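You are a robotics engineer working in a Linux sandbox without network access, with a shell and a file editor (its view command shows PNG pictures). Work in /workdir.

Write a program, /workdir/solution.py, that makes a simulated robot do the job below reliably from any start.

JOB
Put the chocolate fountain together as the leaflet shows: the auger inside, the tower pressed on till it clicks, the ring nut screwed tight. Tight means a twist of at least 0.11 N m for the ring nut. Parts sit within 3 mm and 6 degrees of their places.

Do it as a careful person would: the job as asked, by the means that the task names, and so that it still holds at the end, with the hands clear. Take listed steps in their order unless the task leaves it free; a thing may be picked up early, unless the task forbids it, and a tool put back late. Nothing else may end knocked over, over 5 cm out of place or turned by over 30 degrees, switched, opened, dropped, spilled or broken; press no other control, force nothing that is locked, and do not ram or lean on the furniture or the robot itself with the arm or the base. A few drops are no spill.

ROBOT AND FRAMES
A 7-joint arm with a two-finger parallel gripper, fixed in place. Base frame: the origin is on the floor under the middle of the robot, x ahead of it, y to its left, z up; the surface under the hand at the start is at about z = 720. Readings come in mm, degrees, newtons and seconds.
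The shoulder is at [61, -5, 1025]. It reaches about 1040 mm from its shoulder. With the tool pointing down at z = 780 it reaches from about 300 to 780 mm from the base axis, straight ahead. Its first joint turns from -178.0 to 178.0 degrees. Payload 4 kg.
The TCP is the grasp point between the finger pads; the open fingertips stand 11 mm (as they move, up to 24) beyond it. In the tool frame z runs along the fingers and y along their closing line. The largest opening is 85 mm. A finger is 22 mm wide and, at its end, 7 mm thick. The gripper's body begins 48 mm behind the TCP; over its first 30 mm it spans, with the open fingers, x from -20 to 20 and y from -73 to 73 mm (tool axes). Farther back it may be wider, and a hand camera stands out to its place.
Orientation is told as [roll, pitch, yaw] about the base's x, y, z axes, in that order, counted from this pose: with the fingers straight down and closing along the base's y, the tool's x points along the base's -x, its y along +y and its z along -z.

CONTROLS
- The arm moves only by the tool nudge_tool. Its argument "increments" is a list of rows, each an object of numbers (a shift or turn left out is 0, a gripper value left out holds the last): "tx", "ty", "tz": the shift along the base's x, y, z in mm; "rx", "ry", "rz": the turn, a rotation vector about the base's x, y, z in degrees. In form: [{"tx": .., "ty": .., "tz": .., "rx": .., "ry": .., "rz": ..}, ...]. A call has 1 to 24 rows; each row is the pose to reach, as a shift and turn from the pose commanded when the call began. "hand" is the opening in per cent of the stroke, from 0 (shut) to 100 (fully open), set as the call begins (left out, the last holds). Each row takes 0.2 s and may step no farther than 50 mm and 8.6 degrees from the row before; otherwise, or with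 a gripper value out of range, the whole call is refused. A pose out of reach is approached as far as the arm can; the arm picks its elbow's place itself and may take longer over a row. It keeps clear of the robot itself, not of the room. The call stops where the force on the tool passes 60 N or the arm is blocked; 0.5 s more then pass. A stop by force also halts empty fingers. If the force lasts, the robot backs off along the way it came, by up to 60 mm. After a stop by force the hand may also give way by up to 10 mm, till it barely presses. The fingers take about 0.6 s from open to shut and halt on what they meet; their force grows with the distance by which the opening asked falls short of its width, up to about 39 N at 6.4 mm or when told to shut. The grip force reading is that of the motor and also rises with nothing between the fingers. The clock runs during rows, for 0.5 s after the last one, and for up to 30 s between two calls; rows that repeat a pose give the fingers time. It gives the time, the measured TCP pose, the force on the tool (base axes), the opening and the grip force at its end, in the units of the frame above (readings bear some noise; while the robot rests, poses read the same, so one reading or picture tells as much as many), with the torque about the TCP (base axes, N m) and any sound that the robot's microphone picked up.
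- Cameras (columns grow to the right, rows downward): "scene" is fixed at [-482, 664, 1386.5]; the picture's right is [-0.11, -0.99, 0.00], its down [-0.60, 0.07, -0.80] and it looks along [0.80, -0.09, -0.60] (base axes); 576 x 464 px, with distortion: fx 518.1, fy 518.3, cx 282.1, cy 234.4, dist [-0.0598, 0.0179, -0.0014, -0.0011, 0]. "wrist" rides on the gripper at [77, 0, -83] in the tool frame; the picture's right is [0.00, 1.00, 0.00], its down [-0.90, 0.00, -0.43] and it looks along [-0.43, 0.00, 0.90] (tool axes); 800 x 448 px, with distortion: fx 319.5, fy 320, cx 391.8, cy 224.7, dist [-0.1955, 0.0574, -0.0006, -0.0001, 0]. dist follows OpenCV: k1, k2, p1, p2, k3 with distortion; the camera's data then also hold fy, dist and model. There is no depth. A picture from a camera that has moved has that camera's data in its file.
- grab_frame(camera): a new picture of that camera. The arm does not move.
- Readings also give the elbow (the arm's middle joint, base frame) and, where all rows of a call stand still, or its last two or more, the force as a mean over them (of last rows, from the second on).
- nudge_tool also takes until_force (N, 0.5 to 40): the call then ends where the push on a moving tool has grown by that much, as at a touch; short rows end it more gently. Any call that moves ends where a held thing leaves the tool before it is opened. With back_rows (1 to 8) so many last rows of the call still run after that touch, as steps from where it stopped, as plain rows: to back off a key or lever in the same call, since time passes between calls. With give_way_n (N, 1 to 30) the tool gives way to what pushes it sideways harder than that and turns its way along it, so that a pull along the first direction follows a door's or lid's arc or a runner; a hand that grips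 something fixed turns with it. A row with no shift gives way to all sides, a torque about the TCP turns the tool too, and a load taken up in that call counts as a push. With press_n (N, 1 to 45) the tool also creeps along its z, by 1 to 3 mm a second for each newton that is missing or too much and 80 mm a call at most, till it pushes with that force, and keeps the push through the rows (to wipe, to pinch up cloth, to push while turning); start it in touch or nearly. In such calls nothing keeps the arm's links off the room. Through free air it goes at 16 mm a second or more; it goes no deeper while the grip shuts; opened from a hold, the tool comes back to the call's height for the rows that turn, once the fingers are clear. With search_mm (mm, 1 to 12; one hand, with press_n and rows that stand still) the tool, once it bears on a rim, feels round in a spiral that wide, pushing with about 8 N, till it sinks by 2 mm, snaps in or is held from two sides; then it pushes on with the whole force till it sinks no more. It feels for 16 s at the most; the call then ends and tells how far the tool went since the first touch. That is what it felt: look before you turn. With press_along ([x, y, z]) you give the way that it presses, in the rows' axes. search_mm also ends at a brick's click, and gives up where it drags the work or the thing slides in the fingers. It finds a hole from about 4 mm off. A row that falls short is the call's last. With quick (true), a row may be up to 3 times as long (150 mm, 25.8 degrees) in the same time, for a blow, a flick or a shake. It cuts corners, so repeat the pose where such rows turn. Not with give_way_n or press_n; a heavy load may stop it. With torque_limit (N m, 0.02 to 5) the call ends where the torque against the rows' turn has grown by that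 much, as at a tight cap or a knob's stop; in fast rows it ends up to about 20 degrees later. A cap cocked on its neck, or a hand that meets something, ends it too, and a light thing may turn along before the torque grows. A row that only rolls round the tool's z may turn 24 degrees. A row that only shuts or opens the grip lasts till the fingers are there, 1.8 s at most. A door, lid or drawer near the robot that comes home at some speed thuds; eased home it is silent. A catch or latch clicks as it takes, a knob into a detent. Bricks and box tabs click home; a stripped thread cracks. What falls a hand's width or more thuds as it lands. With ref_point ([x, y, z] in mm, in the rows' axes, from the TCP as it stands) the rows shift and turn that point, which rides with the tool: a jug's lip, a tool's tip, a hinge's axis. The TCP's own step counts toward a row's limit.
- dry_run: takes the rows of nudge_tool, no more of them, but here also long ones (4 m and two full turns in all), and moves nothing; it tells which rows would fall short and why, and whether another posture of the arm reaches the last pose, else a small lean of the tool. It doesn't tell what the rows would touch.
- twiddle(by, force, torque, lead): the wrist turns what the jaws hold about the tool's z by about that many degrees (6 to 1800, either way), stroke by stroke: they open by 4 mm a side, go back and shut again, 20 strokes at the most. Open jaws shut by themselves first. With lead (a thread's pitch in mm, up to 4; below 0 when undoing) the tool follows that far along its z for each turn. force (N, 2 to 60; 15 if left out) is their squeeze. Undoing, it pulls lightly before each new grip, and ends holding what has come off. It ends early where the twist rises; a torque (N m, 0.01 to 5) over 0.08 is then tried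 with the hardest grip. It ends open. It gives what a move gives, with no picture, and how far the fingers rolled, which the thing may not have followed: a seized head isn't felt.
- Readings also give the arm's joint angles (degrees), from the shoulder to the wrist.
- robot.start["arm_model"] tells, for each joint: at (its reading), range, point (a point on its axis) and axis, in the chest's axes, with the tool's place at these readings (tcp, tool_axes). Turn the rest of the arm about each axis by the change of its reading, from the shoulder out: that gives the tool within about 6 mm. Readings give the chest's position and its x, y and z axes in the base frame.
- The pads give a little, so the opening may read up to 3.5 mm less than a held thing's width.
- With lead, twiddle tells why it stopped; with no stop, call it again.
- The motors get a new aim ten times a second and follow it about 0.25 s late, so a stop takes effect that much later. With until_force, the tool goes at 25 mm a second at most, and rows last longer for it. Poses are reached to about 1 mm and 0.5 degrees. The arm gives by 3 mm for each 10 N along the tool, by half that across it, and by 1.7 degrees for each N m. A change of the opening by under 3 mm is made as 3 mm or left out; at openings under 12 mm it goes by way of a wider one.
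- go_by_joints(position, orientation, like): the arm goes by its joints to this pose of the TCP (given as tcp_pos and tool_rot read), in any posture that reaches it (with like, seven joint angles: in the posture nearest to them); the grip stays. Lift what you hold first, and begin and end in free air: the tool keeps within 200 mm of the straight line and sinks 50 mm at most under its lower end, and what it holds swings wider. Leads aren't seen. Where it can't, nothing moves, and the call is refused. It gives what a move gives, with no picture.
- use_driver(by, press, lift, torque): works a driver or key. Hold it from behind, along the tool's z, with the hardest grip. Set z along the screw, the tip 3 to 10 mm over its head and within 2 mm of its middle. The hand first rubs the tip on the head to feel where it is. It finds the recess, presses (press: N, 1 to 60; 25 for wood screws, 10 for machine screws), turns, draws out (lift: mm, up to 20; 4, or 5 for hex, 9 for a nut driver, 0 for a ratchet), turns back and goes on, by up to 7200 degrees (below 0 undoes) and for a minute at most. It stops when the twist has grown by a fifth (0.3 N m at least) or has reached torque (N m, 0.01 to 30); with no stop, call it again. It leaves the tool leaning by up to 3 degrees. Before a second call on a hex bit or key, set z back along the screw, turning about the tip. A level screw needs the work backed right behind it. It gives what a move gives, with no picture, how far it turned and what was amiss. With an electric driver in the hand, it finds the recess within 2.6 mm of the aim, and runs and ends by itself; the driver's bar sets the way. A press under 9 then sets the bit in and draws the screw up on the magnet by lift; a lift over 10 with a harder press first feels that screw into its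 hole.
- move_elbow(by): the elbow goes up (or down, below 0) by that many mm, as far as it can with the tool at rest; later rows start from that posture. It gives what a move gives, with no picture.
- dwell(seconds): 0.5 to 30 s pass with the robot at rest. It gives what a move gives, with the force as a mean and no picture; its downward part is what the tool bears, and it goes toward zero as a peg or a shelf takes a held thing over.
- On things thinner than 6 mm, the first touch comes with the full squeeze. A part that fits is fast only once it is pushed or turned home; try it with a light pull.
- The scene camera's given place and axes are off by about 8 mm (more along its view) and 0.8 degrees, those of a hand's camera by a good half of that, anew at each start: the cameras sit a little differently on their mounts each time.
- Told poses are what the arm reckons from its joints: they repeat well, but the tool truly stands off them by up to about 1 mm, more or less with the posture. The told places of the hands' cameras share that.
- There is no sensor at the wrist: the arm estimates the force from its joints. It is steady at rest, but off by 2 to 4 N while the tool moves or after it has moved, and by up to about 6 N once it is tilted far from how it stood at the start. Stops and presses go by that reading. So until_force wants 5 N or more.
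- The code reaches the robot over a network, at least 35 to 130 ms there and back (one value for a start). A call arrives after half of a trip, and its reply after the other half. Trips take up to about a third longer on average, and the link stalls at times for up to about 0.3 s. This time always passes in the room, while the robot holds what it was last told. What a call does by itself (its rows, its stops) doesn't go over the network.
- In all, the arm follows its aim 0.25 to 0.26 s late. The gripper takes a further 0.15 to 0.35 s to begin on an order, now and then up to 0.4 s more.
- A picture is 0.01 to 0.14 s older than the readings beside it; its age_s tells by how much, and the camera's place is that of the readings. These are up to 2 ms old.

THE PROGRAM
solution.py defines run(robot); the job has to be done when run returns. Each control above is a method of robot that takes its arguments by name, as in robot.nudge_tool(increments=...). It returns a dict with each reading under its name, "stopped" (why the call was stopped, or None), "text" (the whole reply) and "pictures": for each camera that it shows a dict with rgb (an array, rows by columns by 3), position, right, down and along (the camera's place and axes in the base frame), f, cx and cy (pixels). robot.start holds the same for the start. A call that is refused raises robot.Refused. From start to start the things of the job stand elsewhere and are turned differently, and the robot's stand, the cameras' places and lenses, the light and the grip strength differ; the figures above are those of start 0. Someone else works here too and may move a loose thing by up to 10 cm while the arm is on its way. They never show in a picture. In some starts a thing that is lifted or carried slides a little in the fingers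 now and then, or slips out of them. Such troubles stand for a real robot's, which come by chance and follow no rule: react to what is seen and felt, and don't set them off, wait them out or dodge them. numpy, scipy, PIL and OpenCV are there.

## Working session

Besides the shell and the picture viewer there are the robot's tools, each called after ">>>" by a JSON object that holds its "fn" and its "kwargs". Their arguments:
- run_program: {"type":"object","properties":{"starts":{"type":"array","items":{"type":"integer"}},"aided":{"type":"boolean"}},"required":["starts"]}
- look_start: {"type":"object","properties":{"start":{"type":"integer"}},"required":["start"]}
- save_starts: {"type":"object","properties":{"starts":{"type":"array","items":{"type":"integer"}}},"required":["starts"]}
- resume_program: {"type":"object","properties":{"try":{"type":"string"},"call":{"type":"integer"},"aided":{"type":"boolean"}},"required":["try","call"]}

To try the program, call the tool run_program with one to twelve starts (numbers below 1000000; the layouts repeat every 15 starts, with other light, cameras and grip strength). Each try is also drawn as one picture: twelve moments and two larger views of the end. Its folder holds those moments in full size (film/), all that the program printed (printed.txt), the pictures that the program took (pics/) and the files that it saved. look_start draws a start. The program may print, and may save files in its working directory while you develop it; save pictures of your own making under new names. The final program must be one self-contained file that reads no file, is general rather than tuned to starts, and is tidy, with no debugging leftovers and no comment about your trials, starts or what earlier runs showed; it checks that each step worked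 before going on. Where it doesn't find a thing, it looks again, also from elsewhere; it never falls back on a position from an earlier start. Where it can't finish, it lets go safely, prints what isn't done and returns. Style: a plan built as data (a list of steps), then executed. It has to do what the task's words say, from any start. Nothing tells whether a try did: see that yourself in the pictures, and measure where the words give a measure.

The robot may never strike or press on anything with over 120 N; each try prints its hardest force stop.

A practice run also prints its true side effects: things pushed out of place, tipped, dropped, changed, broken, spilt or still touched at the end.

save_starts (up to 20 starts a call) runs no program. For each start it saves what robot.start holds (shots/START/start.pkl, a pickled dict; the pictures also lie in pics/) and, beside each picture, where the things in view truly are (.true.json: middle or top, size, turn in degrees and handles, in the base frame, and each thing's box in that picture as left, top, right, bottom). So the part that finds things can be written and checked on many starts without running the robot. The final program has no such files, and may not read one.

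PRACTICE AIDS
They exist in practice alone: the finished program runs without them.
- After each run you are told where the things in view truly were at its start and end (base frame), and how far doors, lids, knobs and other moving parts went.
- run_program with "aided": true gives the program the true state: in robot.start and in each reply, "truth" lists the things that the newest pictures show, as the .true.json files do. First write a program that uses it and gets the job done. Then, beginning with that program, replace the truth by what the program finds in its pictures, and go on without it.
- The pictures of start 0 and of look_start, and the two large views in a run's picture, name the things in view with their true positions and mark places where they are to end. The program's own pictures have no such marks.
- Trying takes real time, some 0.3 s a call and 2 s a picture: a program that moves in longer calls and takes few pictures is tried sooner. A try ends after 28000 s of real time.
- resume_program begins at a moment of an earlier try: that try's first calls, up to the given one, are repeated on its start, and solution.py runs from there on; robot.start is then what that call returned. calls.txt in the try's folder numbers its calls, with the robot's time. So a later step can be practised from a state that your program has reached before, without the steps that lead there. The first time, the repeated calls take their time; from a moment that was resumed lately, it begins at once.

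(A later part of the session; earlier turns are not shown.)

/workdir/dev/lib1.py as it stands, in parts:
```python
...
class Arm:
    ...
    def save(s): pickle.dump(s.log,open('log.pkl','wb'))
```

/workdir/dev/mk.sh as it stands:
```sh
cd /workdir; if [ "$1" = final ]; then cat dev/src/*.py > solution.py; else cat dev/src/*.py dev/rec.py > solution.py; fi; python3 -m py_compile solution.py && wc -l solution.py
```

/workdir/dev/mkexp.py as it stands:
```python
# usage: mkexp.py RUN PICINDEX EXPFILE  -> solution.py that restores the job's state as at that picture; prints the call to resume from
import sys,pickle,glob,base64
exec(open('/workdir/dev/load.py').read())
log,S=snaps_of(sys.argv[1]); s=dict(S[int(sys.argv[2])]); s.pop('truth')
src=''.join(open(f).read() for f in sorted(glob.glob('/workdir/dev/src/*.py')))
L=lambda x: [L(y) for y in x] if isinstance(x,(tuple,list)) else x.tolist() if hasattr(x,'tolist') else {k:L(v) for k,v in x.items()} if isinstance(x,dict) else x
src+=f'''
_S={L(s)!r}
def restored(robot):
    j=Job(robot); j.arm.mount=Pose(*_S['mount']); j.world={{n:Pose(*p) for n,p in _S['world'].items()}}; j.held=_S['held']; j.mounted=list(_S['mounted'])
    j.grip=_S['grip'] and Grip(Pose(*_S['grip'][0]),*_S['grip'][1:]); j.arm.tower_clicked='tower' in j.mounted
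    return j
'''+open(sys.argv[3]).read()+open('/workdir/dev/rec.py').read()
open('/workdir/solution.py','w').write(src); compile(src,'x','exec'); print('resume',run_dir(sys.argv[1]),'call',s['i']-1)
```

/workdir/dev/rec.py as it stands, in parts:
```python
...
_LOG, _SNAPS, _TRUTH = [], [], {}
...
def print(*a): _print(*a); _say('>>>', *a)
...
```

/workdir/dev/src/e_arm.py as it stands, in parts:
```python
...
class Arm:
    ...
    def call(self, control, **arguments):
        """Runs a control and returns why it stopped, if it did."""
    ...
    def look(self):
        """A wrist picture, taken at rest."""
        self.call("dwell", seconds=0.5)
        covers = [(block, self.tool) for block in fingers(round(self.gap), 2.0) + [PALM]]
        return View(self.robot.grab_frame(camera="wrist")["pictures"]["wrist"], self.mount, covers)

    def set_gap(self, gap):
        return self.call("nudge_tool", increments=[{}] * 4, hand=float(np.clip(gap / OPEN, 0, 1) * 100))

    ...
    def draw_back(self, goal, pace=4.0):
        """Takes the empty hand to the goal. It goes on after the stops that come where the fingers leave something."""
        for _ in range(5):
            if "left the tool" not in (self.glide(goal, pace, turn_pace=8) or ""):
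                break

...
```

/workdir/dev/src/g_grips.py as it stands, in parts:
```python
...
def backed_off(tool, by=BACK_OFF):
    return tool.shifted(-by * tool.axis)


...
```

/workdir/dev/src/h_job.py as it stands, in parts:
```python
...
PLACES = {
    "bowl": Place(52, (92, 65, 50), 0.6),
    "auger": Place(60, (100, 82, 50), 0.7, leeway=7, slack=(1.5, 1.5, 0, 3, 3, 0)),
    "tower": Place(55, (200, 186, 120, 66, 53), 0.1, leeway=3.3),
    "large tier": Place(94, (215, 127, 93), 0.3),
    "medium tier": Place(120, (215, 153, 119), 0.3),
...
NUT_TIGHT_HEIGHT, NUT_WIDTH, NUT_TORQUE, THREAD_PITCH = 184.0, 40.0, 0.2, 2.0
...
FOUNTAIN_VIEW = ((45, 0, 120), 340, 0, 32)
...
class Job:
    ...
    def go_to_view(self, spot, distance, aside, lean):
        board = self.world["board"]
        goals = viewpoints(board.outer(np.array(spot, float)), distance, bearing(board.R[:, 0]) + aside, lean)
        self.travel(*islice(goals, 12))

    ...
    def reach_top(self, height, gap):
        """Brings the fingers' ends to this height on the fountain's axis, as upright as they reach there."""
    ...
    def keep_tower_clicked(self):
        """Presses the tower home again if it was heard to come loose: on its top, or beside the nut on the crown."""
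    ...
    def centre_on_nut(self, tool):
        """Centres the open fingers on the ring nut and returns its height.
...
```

View /workdir/runs/058_start86/film.png

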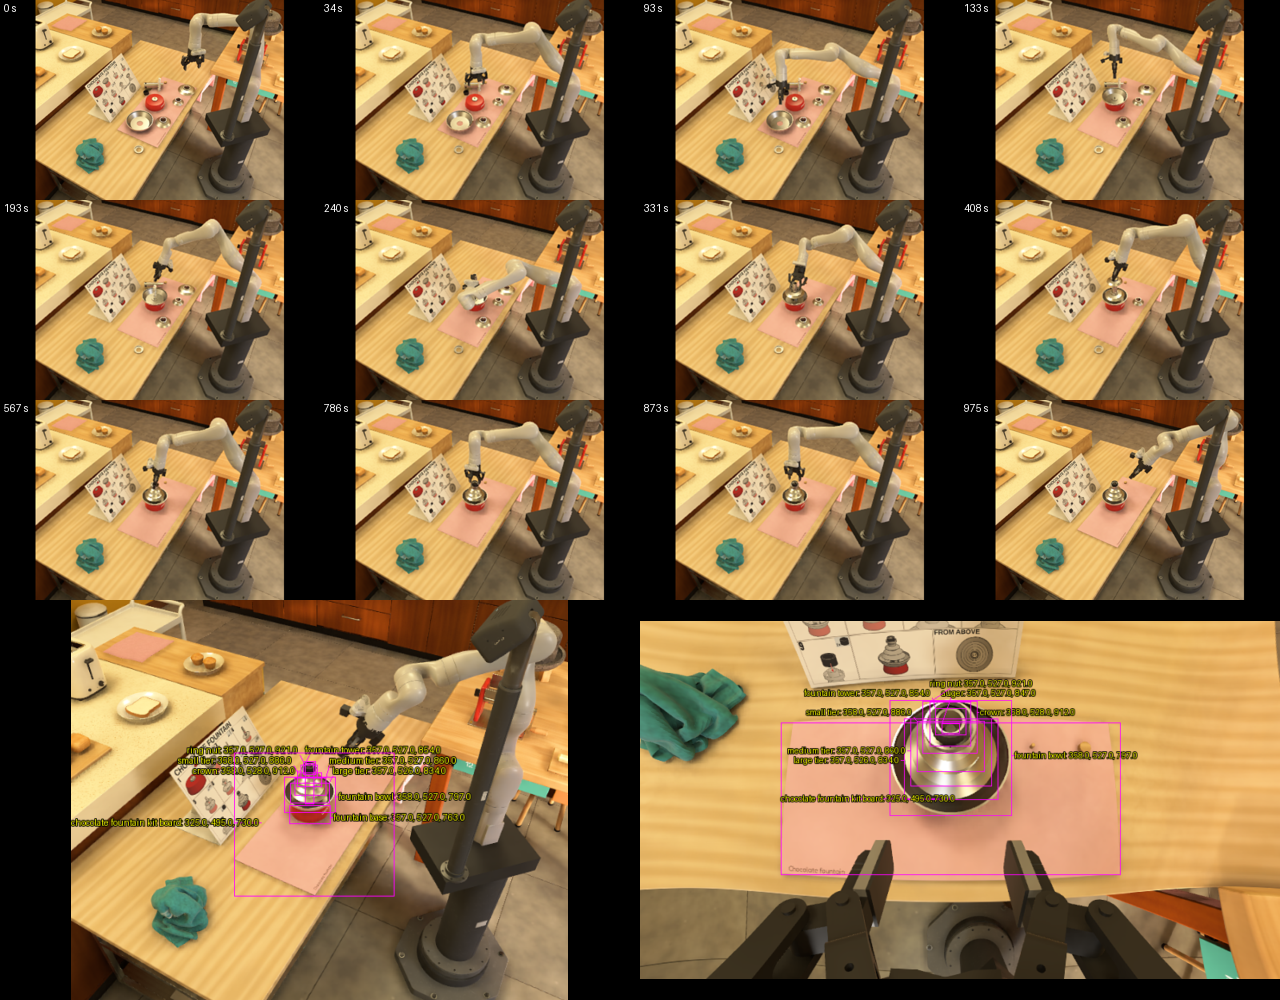

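>>> {"fn": "run_program", "kwargs": {"starts": [87,88,89,90,91,92,93,94,95,96,97,98]}}

```text
start 87: the program ran to its end; ended at 981 s after 548 calls; force stops 0; side effects: none; picture: runs/059_start87/film.png
truly, at the start (base frame, mm): crown middle [467.0, 548.0, 731.0], turned -25.0 degrees; fountain bowl middle [675.0, 485.0, 745.0], turned -4.0 degrees; auger middle [670.0, 120.0, 787.0], turned -90.0 degrees; large tier middle [561.0, -46.0, 739.0], turned -151.0 degrees; medium tier middle [495.0, 390.0, 739.0], turned -90.0 degrees; small tier middle [471.0, 195.0, 739.0], turned -67.0 degrees; fountain tower middle [733.0, -28.0, 747.0], turned 49.0 degrees; ring nut middle [742.0, 250.0, 735.0], turned 119.0 degrees
truly, at the end (base frame, mm): crown middle [626.0, 270.0, 912.0], turned -114.0 degrees; fountain bowl middle [625.0, 271.0, 797.0], turned -46.0 degrees; auger middle [625.0, 270.0, 847.0], turned -70.0 degrees; large tier middle [626.0, 270.0, 834.0], turned -149.0 degrees; medium tier middle [625.0, 271.0, 860.0], turned -159.0 degrees; small tier middle [625.0, 270.0, 886.0], turned -165.0 degrees; fountain tower middle [625.0, 270.0, 854.0], turned 146.0 degrees; ring nut middle [625.0, 270.0, 921.0], turned -106.0 degrees; fountain base middle [625.0, 270.0, 763.0], turned -90.0 degrees; chocolate fountain kit board middle [580.0, 270.0, 730.0], turned -90.0 degrees
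screw the ring nut tight: the tower has come loose
The fountain is put together.

start 88: the program ran to its end; ended at 1023 s after 637 calls; force stops 0; side effects: none; picture: runs/059_start88/film.png
truly, at the start (base frame, mm): crown middle [99.0, 591.0, 731.0], turned 114.0 degrees; fountain bowl middle [283.0, 672.0, 745.0], turned -45.0 degrees; auger middle [566.0, 453.0, 787.0], turned -45.0 degrees; large tier middle [494.0, 255.0, 739.0], turned -134.0 degrees; medium tier middle [251.0, 520.0, 739.0], turned -45.0 degrees; small tier middle [337.0, 376.0, 739.0], turned -38.0 degrees; fountain tower middle [606.0, 334.0, 748.0], turned 98.0 degrees; ring nut middle [672.0, 391.0, 737.0], turned 168.0 degrees
truly, at the end (base frame, mm): crown middle [429.0, 527.0, 912.0], turned -31.0 degrees; fountain bowl middle [429.0, 527.0, 797.0], turned -69.0 degrees; auger middle [428.0, 527.0, 847.0], turned -30.0 degrees; large tier middle [428.0, 526.0, 834.0], turned 111.0 degrees; medium tier middle [428.0, 527.0, 860.0], turned 162.0 degrees; small tier middle [428.0, 527.0, 886.0], turned 168.0 degrees; fountain tower middle [428.0, 527.0, 854.0], turned 139.0 degrees; ring nut middle [428.0, 527.0, 921.0], turned 29.0 degrees; fountain base middle [428.0, 527.0, 763.0], turned -45.0 degrees; chocolate fountain kit board middle [396.0, 495.0, 730.0], turned -45.0 degrees
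put the crown on: the crown does not sit right
screw the ring nut tight: the tower has come loose
The fountain is put together.

start 89: the program ran to its end; ended at 966 s after 543 calls; force stops 0; side effects: none; picture: runs/059_start89/film.png
truly, at the start (base frame, mm): crown middle [392.0, 543.0, 730.0], turned 112.0 degrees; fountain bowl middle [610.0, 418.0, 745.0], turned 8.0 degrees; auger middle [620.0, 70.0, 787.0], turned -90.0 degrees; large tier middle [435.0, -93.0, 738.0], turned 119.0 degrees; medium tier middle [445.0, 340.0, 739.0], turned -90.0 degrees; small tier middle [378.0, 217.0, 739.0], turned -14.0 degrees; fountain tower middle [753.0, -33.0, 742.0], turned 103.0 degrees; ring nut middle [696.0, 102.0, 734.0], turned -111.0 degrees; fountain base middle [575.0, 220.0, 763.0], turned -90.0 degrees; chocolate fountain kit board middle [530.0, 220.0, 730.0], turned -90.0 degrees
truly, at the end (base frame, mm): crown middle [575.0, 220.0, 912.0], turned -174.0 degrees; fountain bowl middle [575.0, 220.0, 797.0], turned -30.0 degrees; auger middle [575.0, 220.0, 847.0], turned -80.0 degrees; large tier middle [575.0, 220.0, 834.0], turned -44.0 degrees; medium tier middle [575.0, 220.0, 860.0], turned 60.0 degrees; small tier middle [575.0, 220.0, 886.0], turned 70.0 degrees; fountain tower middle [575.0, 220.0, 854.0], turned 79.0 degrees; ring nut middle [575.0, 220.0, 921.0], turned 17.0 degrees; fountain base middle [575.0, 220.0, 763.0], turned -90.0 degrees; chocolate fountain kit board middle [530.0, 220.0, 730.0], turned -90.0 degrees
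slide the medium tier down the tower: the medium tier has left the fingers
screw the ring nut tight: the tower has come loose
The fountain is put together.

start 90: the program ran to its end; ended at 1166 s after 664 calls; force stops 0; side effects: none; picture: runs/059_start90/film.png
truly, at the start (base frame, mm): crown middle [2.0, 691.0, 731.0], turned 21.0 degrees; fountain bowl middle [177.0, 778.0, 745.0], turned -45.0 degrees; auger middle [460.0, 559.0, 787.0], turned -45.0 degrees; large tier middle [421.0, 392.0, 739.0], turned -45.0 degrees; medium tier middle [145.0, 626.0, 739.0], turned -45.0 degrees; small tier middle [265.0, 455.0, 739.0], turned 13.0 degrees; fountain tower middle [544.0, 439.0, 748.0], turned 160.0 degrees; ring nut middle [331.0, 328.0, 734.0], turned -134.0 degrees
truly, at the end (base frame, mm): crown middle [322.0, 633.0, 912.0], turned -88.0 degrees; fountain bowl middle [322.0, 633.0, 797.0], turned -80.0 degrees; auger middle [322.0, 633.0, 847.0], turned -30.0 degrees; large tier middle [321.0, 633.0, 834.0], turned -130.0 degrees; medium tier middle [322.0, 633.0, 860.0], turned -142.0 degrees; small tier middle [322.0, 633.0, 886.0], turned 18.0 degrees; fountain tower middle [322.0, 633.0, 854.0], turned 172.0 degrees; ring nut middle [322.0, 633.0, 921.0], turned -168.0 degrees; fountain base middle [322.0, 633.0, 763.0], turned -45.0 degrees; chocolate fountain kit board middle [290.0, 601.0, 730.0], turned -45.0 degrees; chocolate fountain leaflet middle [437.0, 834.0, 853.0], turned -44.0 degrees
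slide the small tier down the tower: the small tier has left the fingers
screw the ring nut tight: the tower has come loose
screw the ring nut tight: the tower has come loose
screw the ring nut tight: the tower has come loose
The fountain is put together.

start 91: the program ran to its end; ended at 1058 s after 613 calls; force stops 0; side effects: none; picture: runs/059_start91/film.png
truly, at the start (base frame, mm): crown middle [440.0, 479.0, 731.0], turned 151.0 degrees; fountain bowl middle [625.0, 425.0, 745.0], turned -90.0 degrees; auger middle [670.0, 70.0, 787.0], turned -90.0 degrees; large tier middle [468.0, -52.0, 739.0], turned -83.0 degrees; medium tier middle [495.0, 340.0, 739.0], turned -90.0 degrees; small tier middle [451.0, 143.0, 739.0], turned -25.0 degrees; fountain tower middle [677.0, -75.0, 748.0], turned 3.0 degrees; ring nut middle [738.0, 179.0, 735.0], turned -97.0 degrees
truly, at the end (base frame, mm): crown middle [626.0, 220.0, 912.0], turned 51.0 degrees; fountain bowl middle [625.0, 221.0, 797.0], turned -122.0 degrees; auger middle [625.0, 221.0, 847.0], turned -81.0 degrees; large tier middle [625.0, 221.0, 834.0], turned -104.0 degrees; medium tier middle [626.0, 220.0, 860.0], turned 156.0 degrees; small tier middle [625.0, 221.0, 886.0], turned -137.0 degrees; fountain tower middle [625.0, 220.0, 854.0], turned 124.0 degrees; ring nut middle [625.0, 220.0, 921.0], turned -18.0 degrees; fountain base middle [625.0, 220.0, 763.0], turned -90.0 degrees; chocolate fountain kit board middle [580.0, 220.0, 730.0], turned -90.0 degrees
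screw the ring nut tight: the tower has come loose
screw the ring nut tight: the tower has come loose
The fountain is put together.

start 92: the program ran to its end; ended at 983 s after 579 calls; force stops 0; side effects: none; picture: runs/059_start92/film.png
truly, at the start (base frame, mm): crown middle [426.0, 480.0, 725.0], turned 155.0 degrees; fountain bowl middle [575.0, 325.0, 745.0], turned -90.0 degrees; auger middle [620.0, -30.0, 787.0], turned -91.0 degrees; large tier middle [429.0, -167.0, 739.0], turned 44.0 degrees; medium tier middle [445.0, 240.0, 739.0], turned -90.0 degrees; small tier middle [426.0, 47.0, 739.0], turned -173.0 degrees; fountain tower middle [590.0, -77.0, 748.0], turned 95.0 degrees; ring nut middle [688.0, -244.0, 731.0], turned -43.0 degrees; fountain base middle [575.0, 120.0, 763.0], turned -90.0 degrees; chocolate fountain kit board middle [530.0, 120.0, 730.0], turned -90.0 degrees
truly, at the end (base frame, mm): crown middle [576.0, 120.0, 912.0], turned -102.0 degrees; fountain bowl middle [576.0, 120.0, 797.0], turned -128.0 degrees; auger middle [576.0, 120.0, 847.0], turned -82.0 degrees; large tier middle [576.0, 121.0, 834.0], turned -107.0 degrees; medium tier middle [576.0, 120.0, 860.0], turned 56.0 degrees; small tier middle [575.0, 120.0, 886.0], turned 1.0 degrees; fountain tower middle [576.0, 120.0, 854.0], turned -21.0 degrees; ring nut middle [576.0, 120.0, 921.0], turned 94.0 degrees; fountain base middle [576.0, 120.0, 763.0], turned -90.0 degrees; chocolate fountain kit board middle [530.0, 120.0, 730.0], turned -90.0 degrees
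set the ring nut on its thread: the ring nut is no longer where it was
screw the ring nut tight: the tower has come loose
screw the ring nut tight: the tower has come loose
The fountain is put together.

start 93: the program ran to its end; ended at 1579 s after 795 calls; force stops 0; side effects: none; picture: runs/059_start93/film.png
truly, at the start (base frame, mm): crown middle [-5.0, 730.0, 731.0], turned -94.0 degrees; fountain bowl middle [142.0, 813.0, 745.0], turned -45.0 degrees; auger middle [424.0, 594.0, 787.0], turned -45.0 degrees; large tier middle [445.0, 405.0, 739.0], turned -161.0 degrees; medium tier middle [110.0, 661.0, 739.0], turned -45.0 degrees; small tier middle [269.0, 452.0, 739.0], turned 110.0 degrees; fountain tower middle [507.0, 563.0, 748.0], turned -55.0 degrees; ring nut middle [385.0, 529.0, 737.0], turned 75.0 degrees
truly, at the end (base frame, mm): crown middle [286.0, 669.0, 912.0], turned 159.0 degrees; fountain bowl middle [286.0, 669.0, 797.0], turned -45.0 degrees; auger middle [286.0, 669.0, 847.0], turned -32.0 degrees; large tier middle [285.0, 669.0, 834.0], turned -89.0 degrees; medium tier middle [286.0, 669.0, 860.0], turned -137.0 degrees; small tier middle [286.0, 669.0, 886.0], turned 148.0 degrees; fountain tower middle [286.0, 669.0, 854.0], turned 178.0 degrees; ring nut middle [286.0, 669.0, 921.0], turned -48.0 degrees; fountain base middle [286.0, 669.0, 763.0], turned -45.0 degrees; chocolate fountain kit board middle [255.0, 637.0, 730.0], turned -45.0 degrees
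put the bowl on the base: the arm was stopped: stopped in row 5: the force on the tool changed by as much as was asked; the commanded pose now lies on the row's line, as far along as the tool got
screw the ring nut tight: the tower has come loose
screw the ring nut tight: the tower has come loose
The fountain is put together.

start 94: the program ran to its end; ended at 1107 s after 655 calls; force stops 0; side effects: none; picture: runs/059_start94/film.png
truly, at the start (base frame, mm): crown middle [496.0, 509.0, 729.0], turned 110.0 degrees; fountain bowl middle [675.0, 375.0, 745.0], turned -90.0 degrees; auger middle [720.0, 20.0, 787.0], turned -89.0 degrees; large tier middle [526.0, -158.0, 738.0], turned -73.0 degrees; medium tier middle [545.0, 290.0, 739.0], turned -90.0 degrees; small tier middle [497.0, 129.0, 739.0], turned -67.0 degrees; fountain tower middle [768.0, 10.0, 747.0], turned 112.0 degrees; ring nut middle [735.0, -126.0, 737.0], turned 90.0 degrees
truly, at the end (base frame, mm): crown middle [676.0, 170.0, 912.0], turned 7.0 degrees; fountain bowl middle [675.0, 170.0, 797.0], turned -123.0 degrees; auger middle [675.0, 170.0, 847.0], turned -70.0 degrees; large tier middle [675.0, 170.0, 834.0], turned -56.0 degrees; medium tier middle [676.0, 170.0, 860.0], turned -163.0 degrees; small tier middle [675.0, 170.0, 886.0], turned -143.0 degrees; fountain tower middle [675.0, 170.0, 854.0], turned 135.0 degrees; ring nut middle [675.0, 170.0, 921.0], turned 49.0 degrees; fountain base middle [675.0, 170.0, 763.0], turned -90.0 degrees; chocolate fountain kit board middle [630.0, 170.0, 730.0], turned -90.0 degrees
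press the tower on over the auger: the tower has left the fingers
screw the ring nut tight: the tower has come loose
screw the ring nut tight: the tower has come loose
The fountain is put together.

start 95: the program ran to its end; ended at 928 s after 550 calls; force stops 0; side effects: none; picture: runs/059_start95/film.png
truly, at the start (base frame, mm): crown middle [436.0, 473.0, 731.0], turned -171.0 degrees; fountain bowl middle [621.0, 379.0, 745.0], turned -13.0 degrees; auger middle [620.0, 20.0, 787.0], turned -90.0 degrees; large tier middle [408.0, -83.0, 739.0], turned -85.0 degrees; medium tier middle [445.0, 290.0, 739.0], turned -90.0 degrees; small tier middle [436.0, 97.0, 739.0], turned -21.0 degrees; fountain tower middle [556.0, -118.0, 748.0], turned 9.0 degrees; ring nut middle [590.0, -30.0, 737.0], turned 169.0 degrees; fountain base middle [575.0, 170.0, 763.0], turned -90.0 degrees; chocolate fountain kit board middle [530.0, 170.0, 730.0], turned -90.0 degrees; chocolate fountain leaflet middle [871.0, 163.0, 853.0], turned -95.0 degrees
truly, at the end (base frame, mm): crown middle [576.0, 170.0, 912.0], turned 74.0 degrees; fountain bowl middle [576.0, 170.0, 797.0], turned -56.0 degrees; auger middle [576.0, 170.0, 847.0], turned -70.0 degrees; large tier middle [575.0, 170.0, 834.0], turned -166.0 degrees; medium tier middle [576.0, 170.0, 860.0], turned 158.0 degrees; small tier middle [575.0, 170.0, 886.0], turned -72.0 degrees; fountain tower middle [575.0, 170.0, 854.0], turned -152.0 degrees; ring nut middle [575.0, 170.0, 921.0], turned 54.0 degrees; fountain base middle [575.0, 170.0, 763.0], turned -90.0 degrees; chocolate fountain kit board middle [530.0, 170.0, 730.0], turned -90.0 degrees
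screw the ring nut tight: the tower has come loose
The fountain is put together.

start 96: the program ran to its end; ended at 975 s after 549 calls; force stops 0; side effects: none; picture: runs/059_start96/film.png
truly, at the start (base frame, mm): crown middle [17.0, 585.0, 731.0], turned 138.0 degrees; fountain bowl middle [177.0, 636.0, 745.0], turned -45.0 degrees; auger middle [460.0, 417.0, 787.0], turned -45.0 degrees; large tier middle [397.0, 282.0, 739.0], turned -175.0 degrees; medium tier middle [145.0, 484.0, 739.0], turned -45.0 degrees; small tier middle [212.0, 356.0, 739.0], turned -114.0 degrees; fountain tower middle [607.0, 214.0, 742.0], turned -142.0 degrees; ring nut middle [623.0, 331.0, 735.0], turned 146.0 degrees; fountain base middle [322.0, 491.0, 763.0], turned -45.0 degrees; chocolate fountain kit board middle [290.0, 460.0, 730.0], turned -45.0 degrees
truly, at the end (base frame, mm): crown middle [323.0, 491.0, 912.0], turned -38.0 degrees; fountain bowl middle [322.0, 492.0, 797.0], turned -79.0 degrees; auger middle [322.0, 492.0, 847.0], turned -31.0 degrees; large tier middle [322.0, 491.0, 834.0], turned 33.0 degrees; medium tier middle [322.0, 492.0, 860.0], turned 132.0 degrees; small tier middle [322.0, 492.0, 886.0], turned 123.0 degrees; fountain tower middle [322.0, 492.0, 854.0], turned 16.0 degrees; ring nut middle [322.0, 492.0, 921.0], turned 14.0 degrees; fountain base middle [322.0, 492.0, 763.0], turned -45.0 degrees; chocolate fountain kit board middle [290.0, 460.0, 730.0], turned -45.0 degrees
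screw the ring nut tight: the tower has come loose
screw the ring nut tight: the tower has come loose
The fountain is put together.

start 97: the program ran to its end; ended at 1107 s after 631 calls; force stops 0; side effects: none; picture: runs/059_start97/film.png
truly, at the start (base frame, mm): crown middle [59.0, 618.0, 729.0], turned 78.0 degrees; fountain bowl middle [283.0, 672.0, 745.0], turned -45.0 degrees; auger middle [566.0, 452.0, 787.0], turned -45.0 degrees; large tier middle [554.0, 283.0, 739.0], turned -133.0 degrees; medium tier middle [251.0, 520.0, 739.0], turned -45.0 degrees; small tier middle [391.0, 353.0, 739.0], turned -35.0 degrees; fountain tower middle [656.0, 504.0, 742.0], turned 47.0 degrees; ring nut middle [313.0, 405.0, 737.0], turned -53.0 degrees
truly, at the end (base frame, mm): crown middle [429.0, 527.0, 912.0], turned -36.0 degrees; fountain bowl middle [428.0, 528.0, 797.0], turned -69.0 degrees; auger middle [428.0, 527.0, 847.0], turned -30.0 degrees; large tier middle [429.0, 527.0, 834.0], turned -68.0 degrees; medium tier middle [429.0, 527.0, 860.0], turned -119.0 degrees; small tier middle [429.0, 527.0, 886.0], turned -29.0 degrees; fountain tower middle [428.0, 527.0, 854.0], turned -87.0 degrees; ring nut middle [428.0, 527.0, 921.0], turned -104.0 degrees; fountain base middle [428.0, 527.0, 763.0], turned -45.0 degrees; chocolate fountain kit board middle [396.0, 495.0, 730.0], turned -45.0 degrees
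screw the ring nut tight: the tower has come loose
screw the ring nut tight: the tower has come loose
screw the ring nut tight: the tower has come loose
The fountain is put together.

start 98: the program ran to its end; ended at 1080 s after 640 calls; force stops 0; side effects: none; picture: runs/059_start98/film.png
truly, at the start (base frame, mm): crown middle [372.0, 481.0, 729.0], turned -162.0 degrees; fountain bowl middle [616.0, 360.0, 745.0], turned -174.0 degrees; auger middle [620.0, 20.0, 787.0], turned -90.0 degrees; large tier middle [463.0, -101.0, 739.0], turned -177.0 degrees; medium tier middle [445.0, 290.0, 739.0], turned -90.0 degrees; small tier middle [402.0, 127.0, 739.0], turned 48.0 degrees; fountain tower middle [596.0, -62.0, 747.0], turned -56.0 degrees; ring nut middle [691.0, 12.0, 735.0], turned 159.0 degrees; chocolate fountain kit board middle [530.0, 170.0, 730.0], turned -90.0 degrees; fountain base middle [575.0, 170.0, 763.0], turned -90.0 degrees
truly, at the end (base frame, mm): crown middle [575.0, 170.0, 912.0], turned -149.0 degrees; fountain bowl middle [575.0, 170.0, 797.0], turned 146.0 degrees; auger middle [575.0, 170.0, 847.0], turned -70.0 degrees; large tier middle [574.0, 170.0, 834.0], turned -18.0 degrees; medium tier middle [575.0, 169.0, 860.0], turned 16.0 degrees; small tier middle [575.0, 169.0, 886.0], turned 122.0 degrees; fountain tower middle [575.0, 170.0, 854.0], turned -132.0 degrees; ring nut middle [575.0, 170.0, 921.0], turned -126.0 degrees; fountain base middle [575.0, 170.0, 763.0], turned -90.0 degrees; chocolate fountain kit board middle [530.0, 170.0, 730.0], turned -90.0 degrees
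screw the ring nut tight: the tower has come loose
screw the ring nut tight: the tower has come loose
The fountain is put together.
```

```bash
cd /workdir; ls runs/059_start93; head -5 runs/059_start93/calls.txt | cut -c1-200; grep -n twiddle runs/059_start93/calls.txt | tail -3 | cut -c1-250; sed -n 28,60p runs/059_start93/calls.txt | cut -c1-150
```

```text
calls.txt
film
film.png
pics
printed.txt
solution.py
1 0.1 s grab_frame
2 1.8 s nudge_tool
3 7.8 s go_by_joints
4 8.8 s dwell
5 8.9 s grab_frame
717:717 1430.2 s twiddle
733:733 1471.7 s twiddle
776:776 1544.6 s twiddle
28 84.4 s dwell
29 84.4 s grab_frame
30 88.4 s go_by_joints
31 90.4 s nudge_tool
32 91.4 s dwell
33 91.5 s grab_frame
34 94.2 s nudge_tool
35 95.6 s nudge_tool
36 97.2 s nudge_tool
37 99.5 s nudge_tool
38 102.6 s go_by_joints
39 103.7 s dwell
40 103.7 s grab_frame
41 104.9 s go_by_joints
42 105.9 s dwell
43 106.0 s grab_frame
44 108.0 s go_by_joints
45 109.1 s dwell
46 109.1 s grab_frame
47 111.8 s go_by_joints
48 112.9 s dwell
49 112.9 s grab_frame
50 119.8 s go_by_joints
51 120.7 s go_by_joints
52 122.4 s nudge_tool
53 123.5 s dwell
54 123.5 s grab_frame
55 126.2 s nudge_tool
56 127.7 s nudge_tool
57 129.5 s nudge_tool
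58 131.2 s nudge_tool
59 132.3 s dwell
60 132.3 s grab_frame
```

```bash
cd /workdir; export OMP_NUM_THREADS=1; cat > dev/x_tight.py <<'E'
def run(robot):
    j=restored(robot)
    def yaws():
        j.arm.look(); return {n:_TRUTH[n]['yaw'] for n in ('ring nut','tower','base') if n in _TRUTH}
    j.mounted=list(PLACES); j.arm.tower_clicked=True
    print('before',yaws())
    for by,torque in ((40,0.13),(-40,0.11)):
        j.keep_tower_clicked()
        tool=j.reach_top(NUT_TIGHT_HEIGHT+15,NUT_WIDTH+10); h=j.centre_on_nut(tool)
        for gap in (NUT_WIDTH+3,NUT_WIDTH-.4): j.arm.set_gap(gap)
        s=j.arm.call('twiddle',by=by,force=2,torque=torque,lead=2 if by>0 else -2)
        j.arm.set_gap(55); j.arm.draw_back(backed_off(j.arm.tool,30)); j.go_to_view(*FOUNTAIN_VIEW)
        print(by,torque,'h %.1f'%h,s,'clicked',j.arm.tower_clicked,yaws())
E
python3 dev/mkexp.py 058_start77 -1 dev/x_tight.py
python3 - <<'E'
import glob,os,numpy as np
from PIL import Image
def pic(run,k):
    fs=sorted((f for f in glob.glob(f'/workdir/runs/{run}/pics/*.png') if not os.path.basename(f).startswith('000')),key=lambda f:int(os.path.basename(f).split('_')[0])); return fs
fs=pic('059_start93',0); print([os.path.basename(f) for f in fs[6:15]])
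ims=[np.array(Image.open(f).convert('RGB')) for f in (fs[7],fs[8],fs[9],fs[13])]
Image.fromarray(np.vstack([np.hstack(ims[:2]),np.hstack(ims[2:])])).save('/tmp/m.png')
E
```

```text
resume /workdir/runs/058_start77 call 566
['028_wrist.png', '033_wrist.png', '037_wrist.png', '042_wrist.png', '051_wrist.png', '055_wrist.png', '058_wrist.png', '062_wrist.png', '068_wrist.png']
```

View /tmp/m.png

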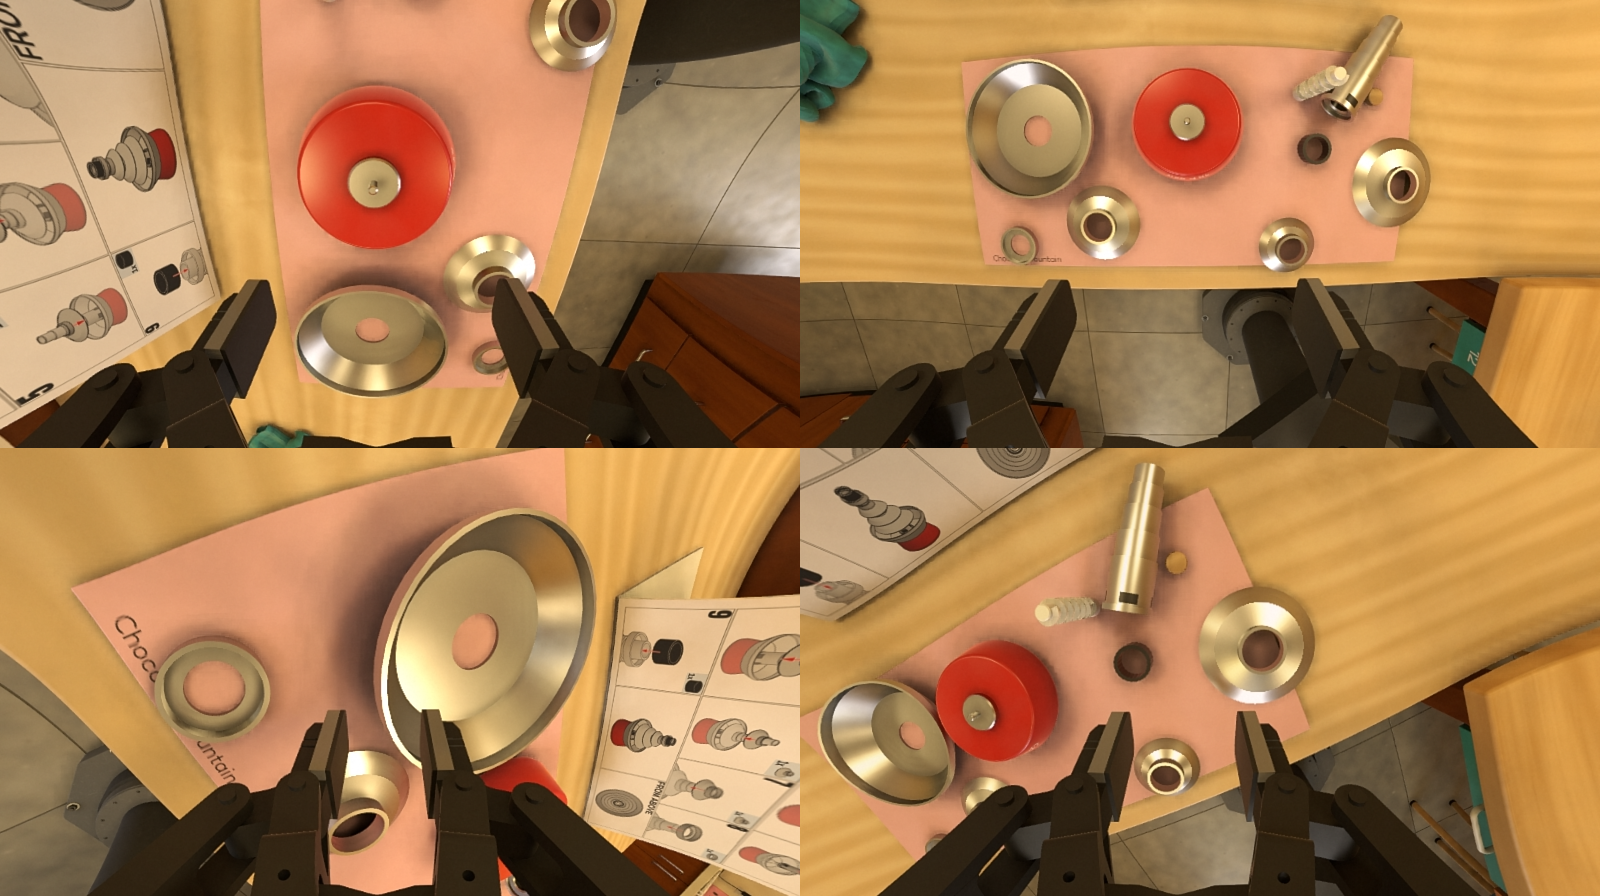

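```bash
cd /workdir; python3 - <<'E'
import glob,os,numpy as np
from PIL import Image
fs=sorted((f for f in glob.glob(f'/workdir/runs/059_start93/pics/*.png') if not os.path.basename(f).startswith('000')),key=lambda f:int(os.path.basename(f).split('_')[0]))
ims=[np.array(Image.open(f).convert('RGB').resize((600,336))) for f in (fs[8],fs[10],fs[12],fs[14])]
Image.fromarray(np.vstack([np.hstack(ims[:2]),np.hstack(ims[2:])])).save('/tmp/m.png')
E
```

```text
(no output)
```

View /tmp/m.png

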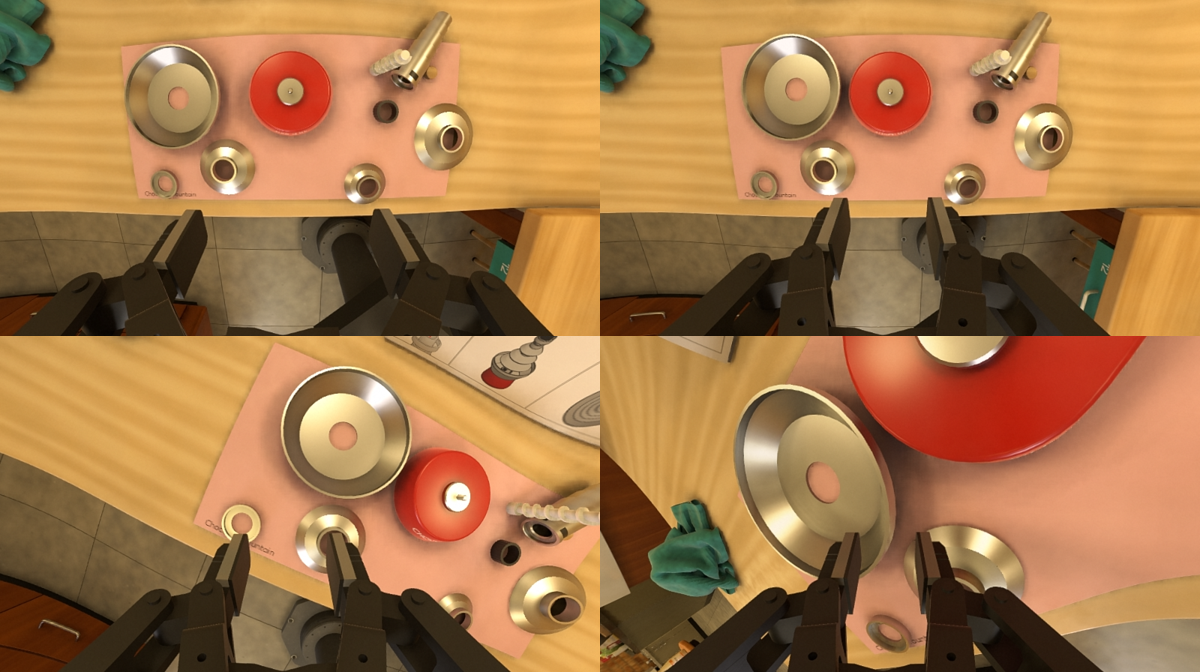

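>>> {"fn": "resume_program", "kwargs": {"try": "058_start77", "call": 566, "aided": true}}

```text
start 77: the program ran to its end; ended at 1075 s after 57 calls; force stops 0; side effects: none; picture: runs/060_start77/film.png
truly, at the start (base frame, mm): crown middle [426.0, 480.0, 725.0], turned 155.0 degrees; fountain bowl middle [575.0, 325.0, 745.0], turned -90.0 degrees; auger middle [620.0, -30.0, 787.0], turned -91.0 degrees; large tier middle [429.0, -167.0, 739.0], turned 44.0 degrees; medium tier middle [445.0, 240.0, 739.0], turned -90.0 degrees; small tier middle [426.0, 47.0, 739.0], turned -173.0 degrees; fountain tower middle [590.0, -77.0, 748.0], turned 95.0 degrees; ring nut middle [688.0, -244.0, 731.0], turned -43.0 degrees; fountain base middle [575.0, 120.0, 763.0], turned -90.0 degrees; chocolate fountain kit board middle [530.0, 120.0, 730.0], turned -90.0 degrees
truly, at the end (base frame, mm): crown middle [575.0, 120.0, 912.0], turned 94.0 degrees; fountain bowl middle [575.0, 120.0, 797.0], turned -129.0 degrees; auger middle [575.0, 120.0, 847.0], turned -81.0 degrees; large tier middle [575.0, 121.0, 834.0], turned 83.0 degrees; medium tier middle [575.0, 120.0, 860.0], turned -112.0 degrees; small tier middle [575.0, 120.0, 886.0], turned -166.0 degrees; fountain tower middle [575.0, 120.0, 854.0], turned 169.0 degrees; ring nut middle [575.0, 120.0, 921.0], turned -79.0 degrees; fountain base middle [575.0, 120.0, 763.0], turned -90.0 degrees; chocolate fountain kit board middle [530.0, 120.0, 730.0], turned -90.0 degrees
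before {'ring nut': -81.0, 'tower': 169.0, 'base': -90.0}
40 0.13 h 183.4 the twist at the wrist rose to the torque asked for clicked True {'ring nut': -81.0, 'tower': 169.0, 'base': -90.0}
-40 0.11 h 183.5 the twist at the wrist rose to the torque asked for clicked True {'ring nut': -79.0, 'tower': 169.0, 'base': -90.0}
```

```bash
cd /workdir; sh dev/mk.sh
```

```text
2016 solution.py
```

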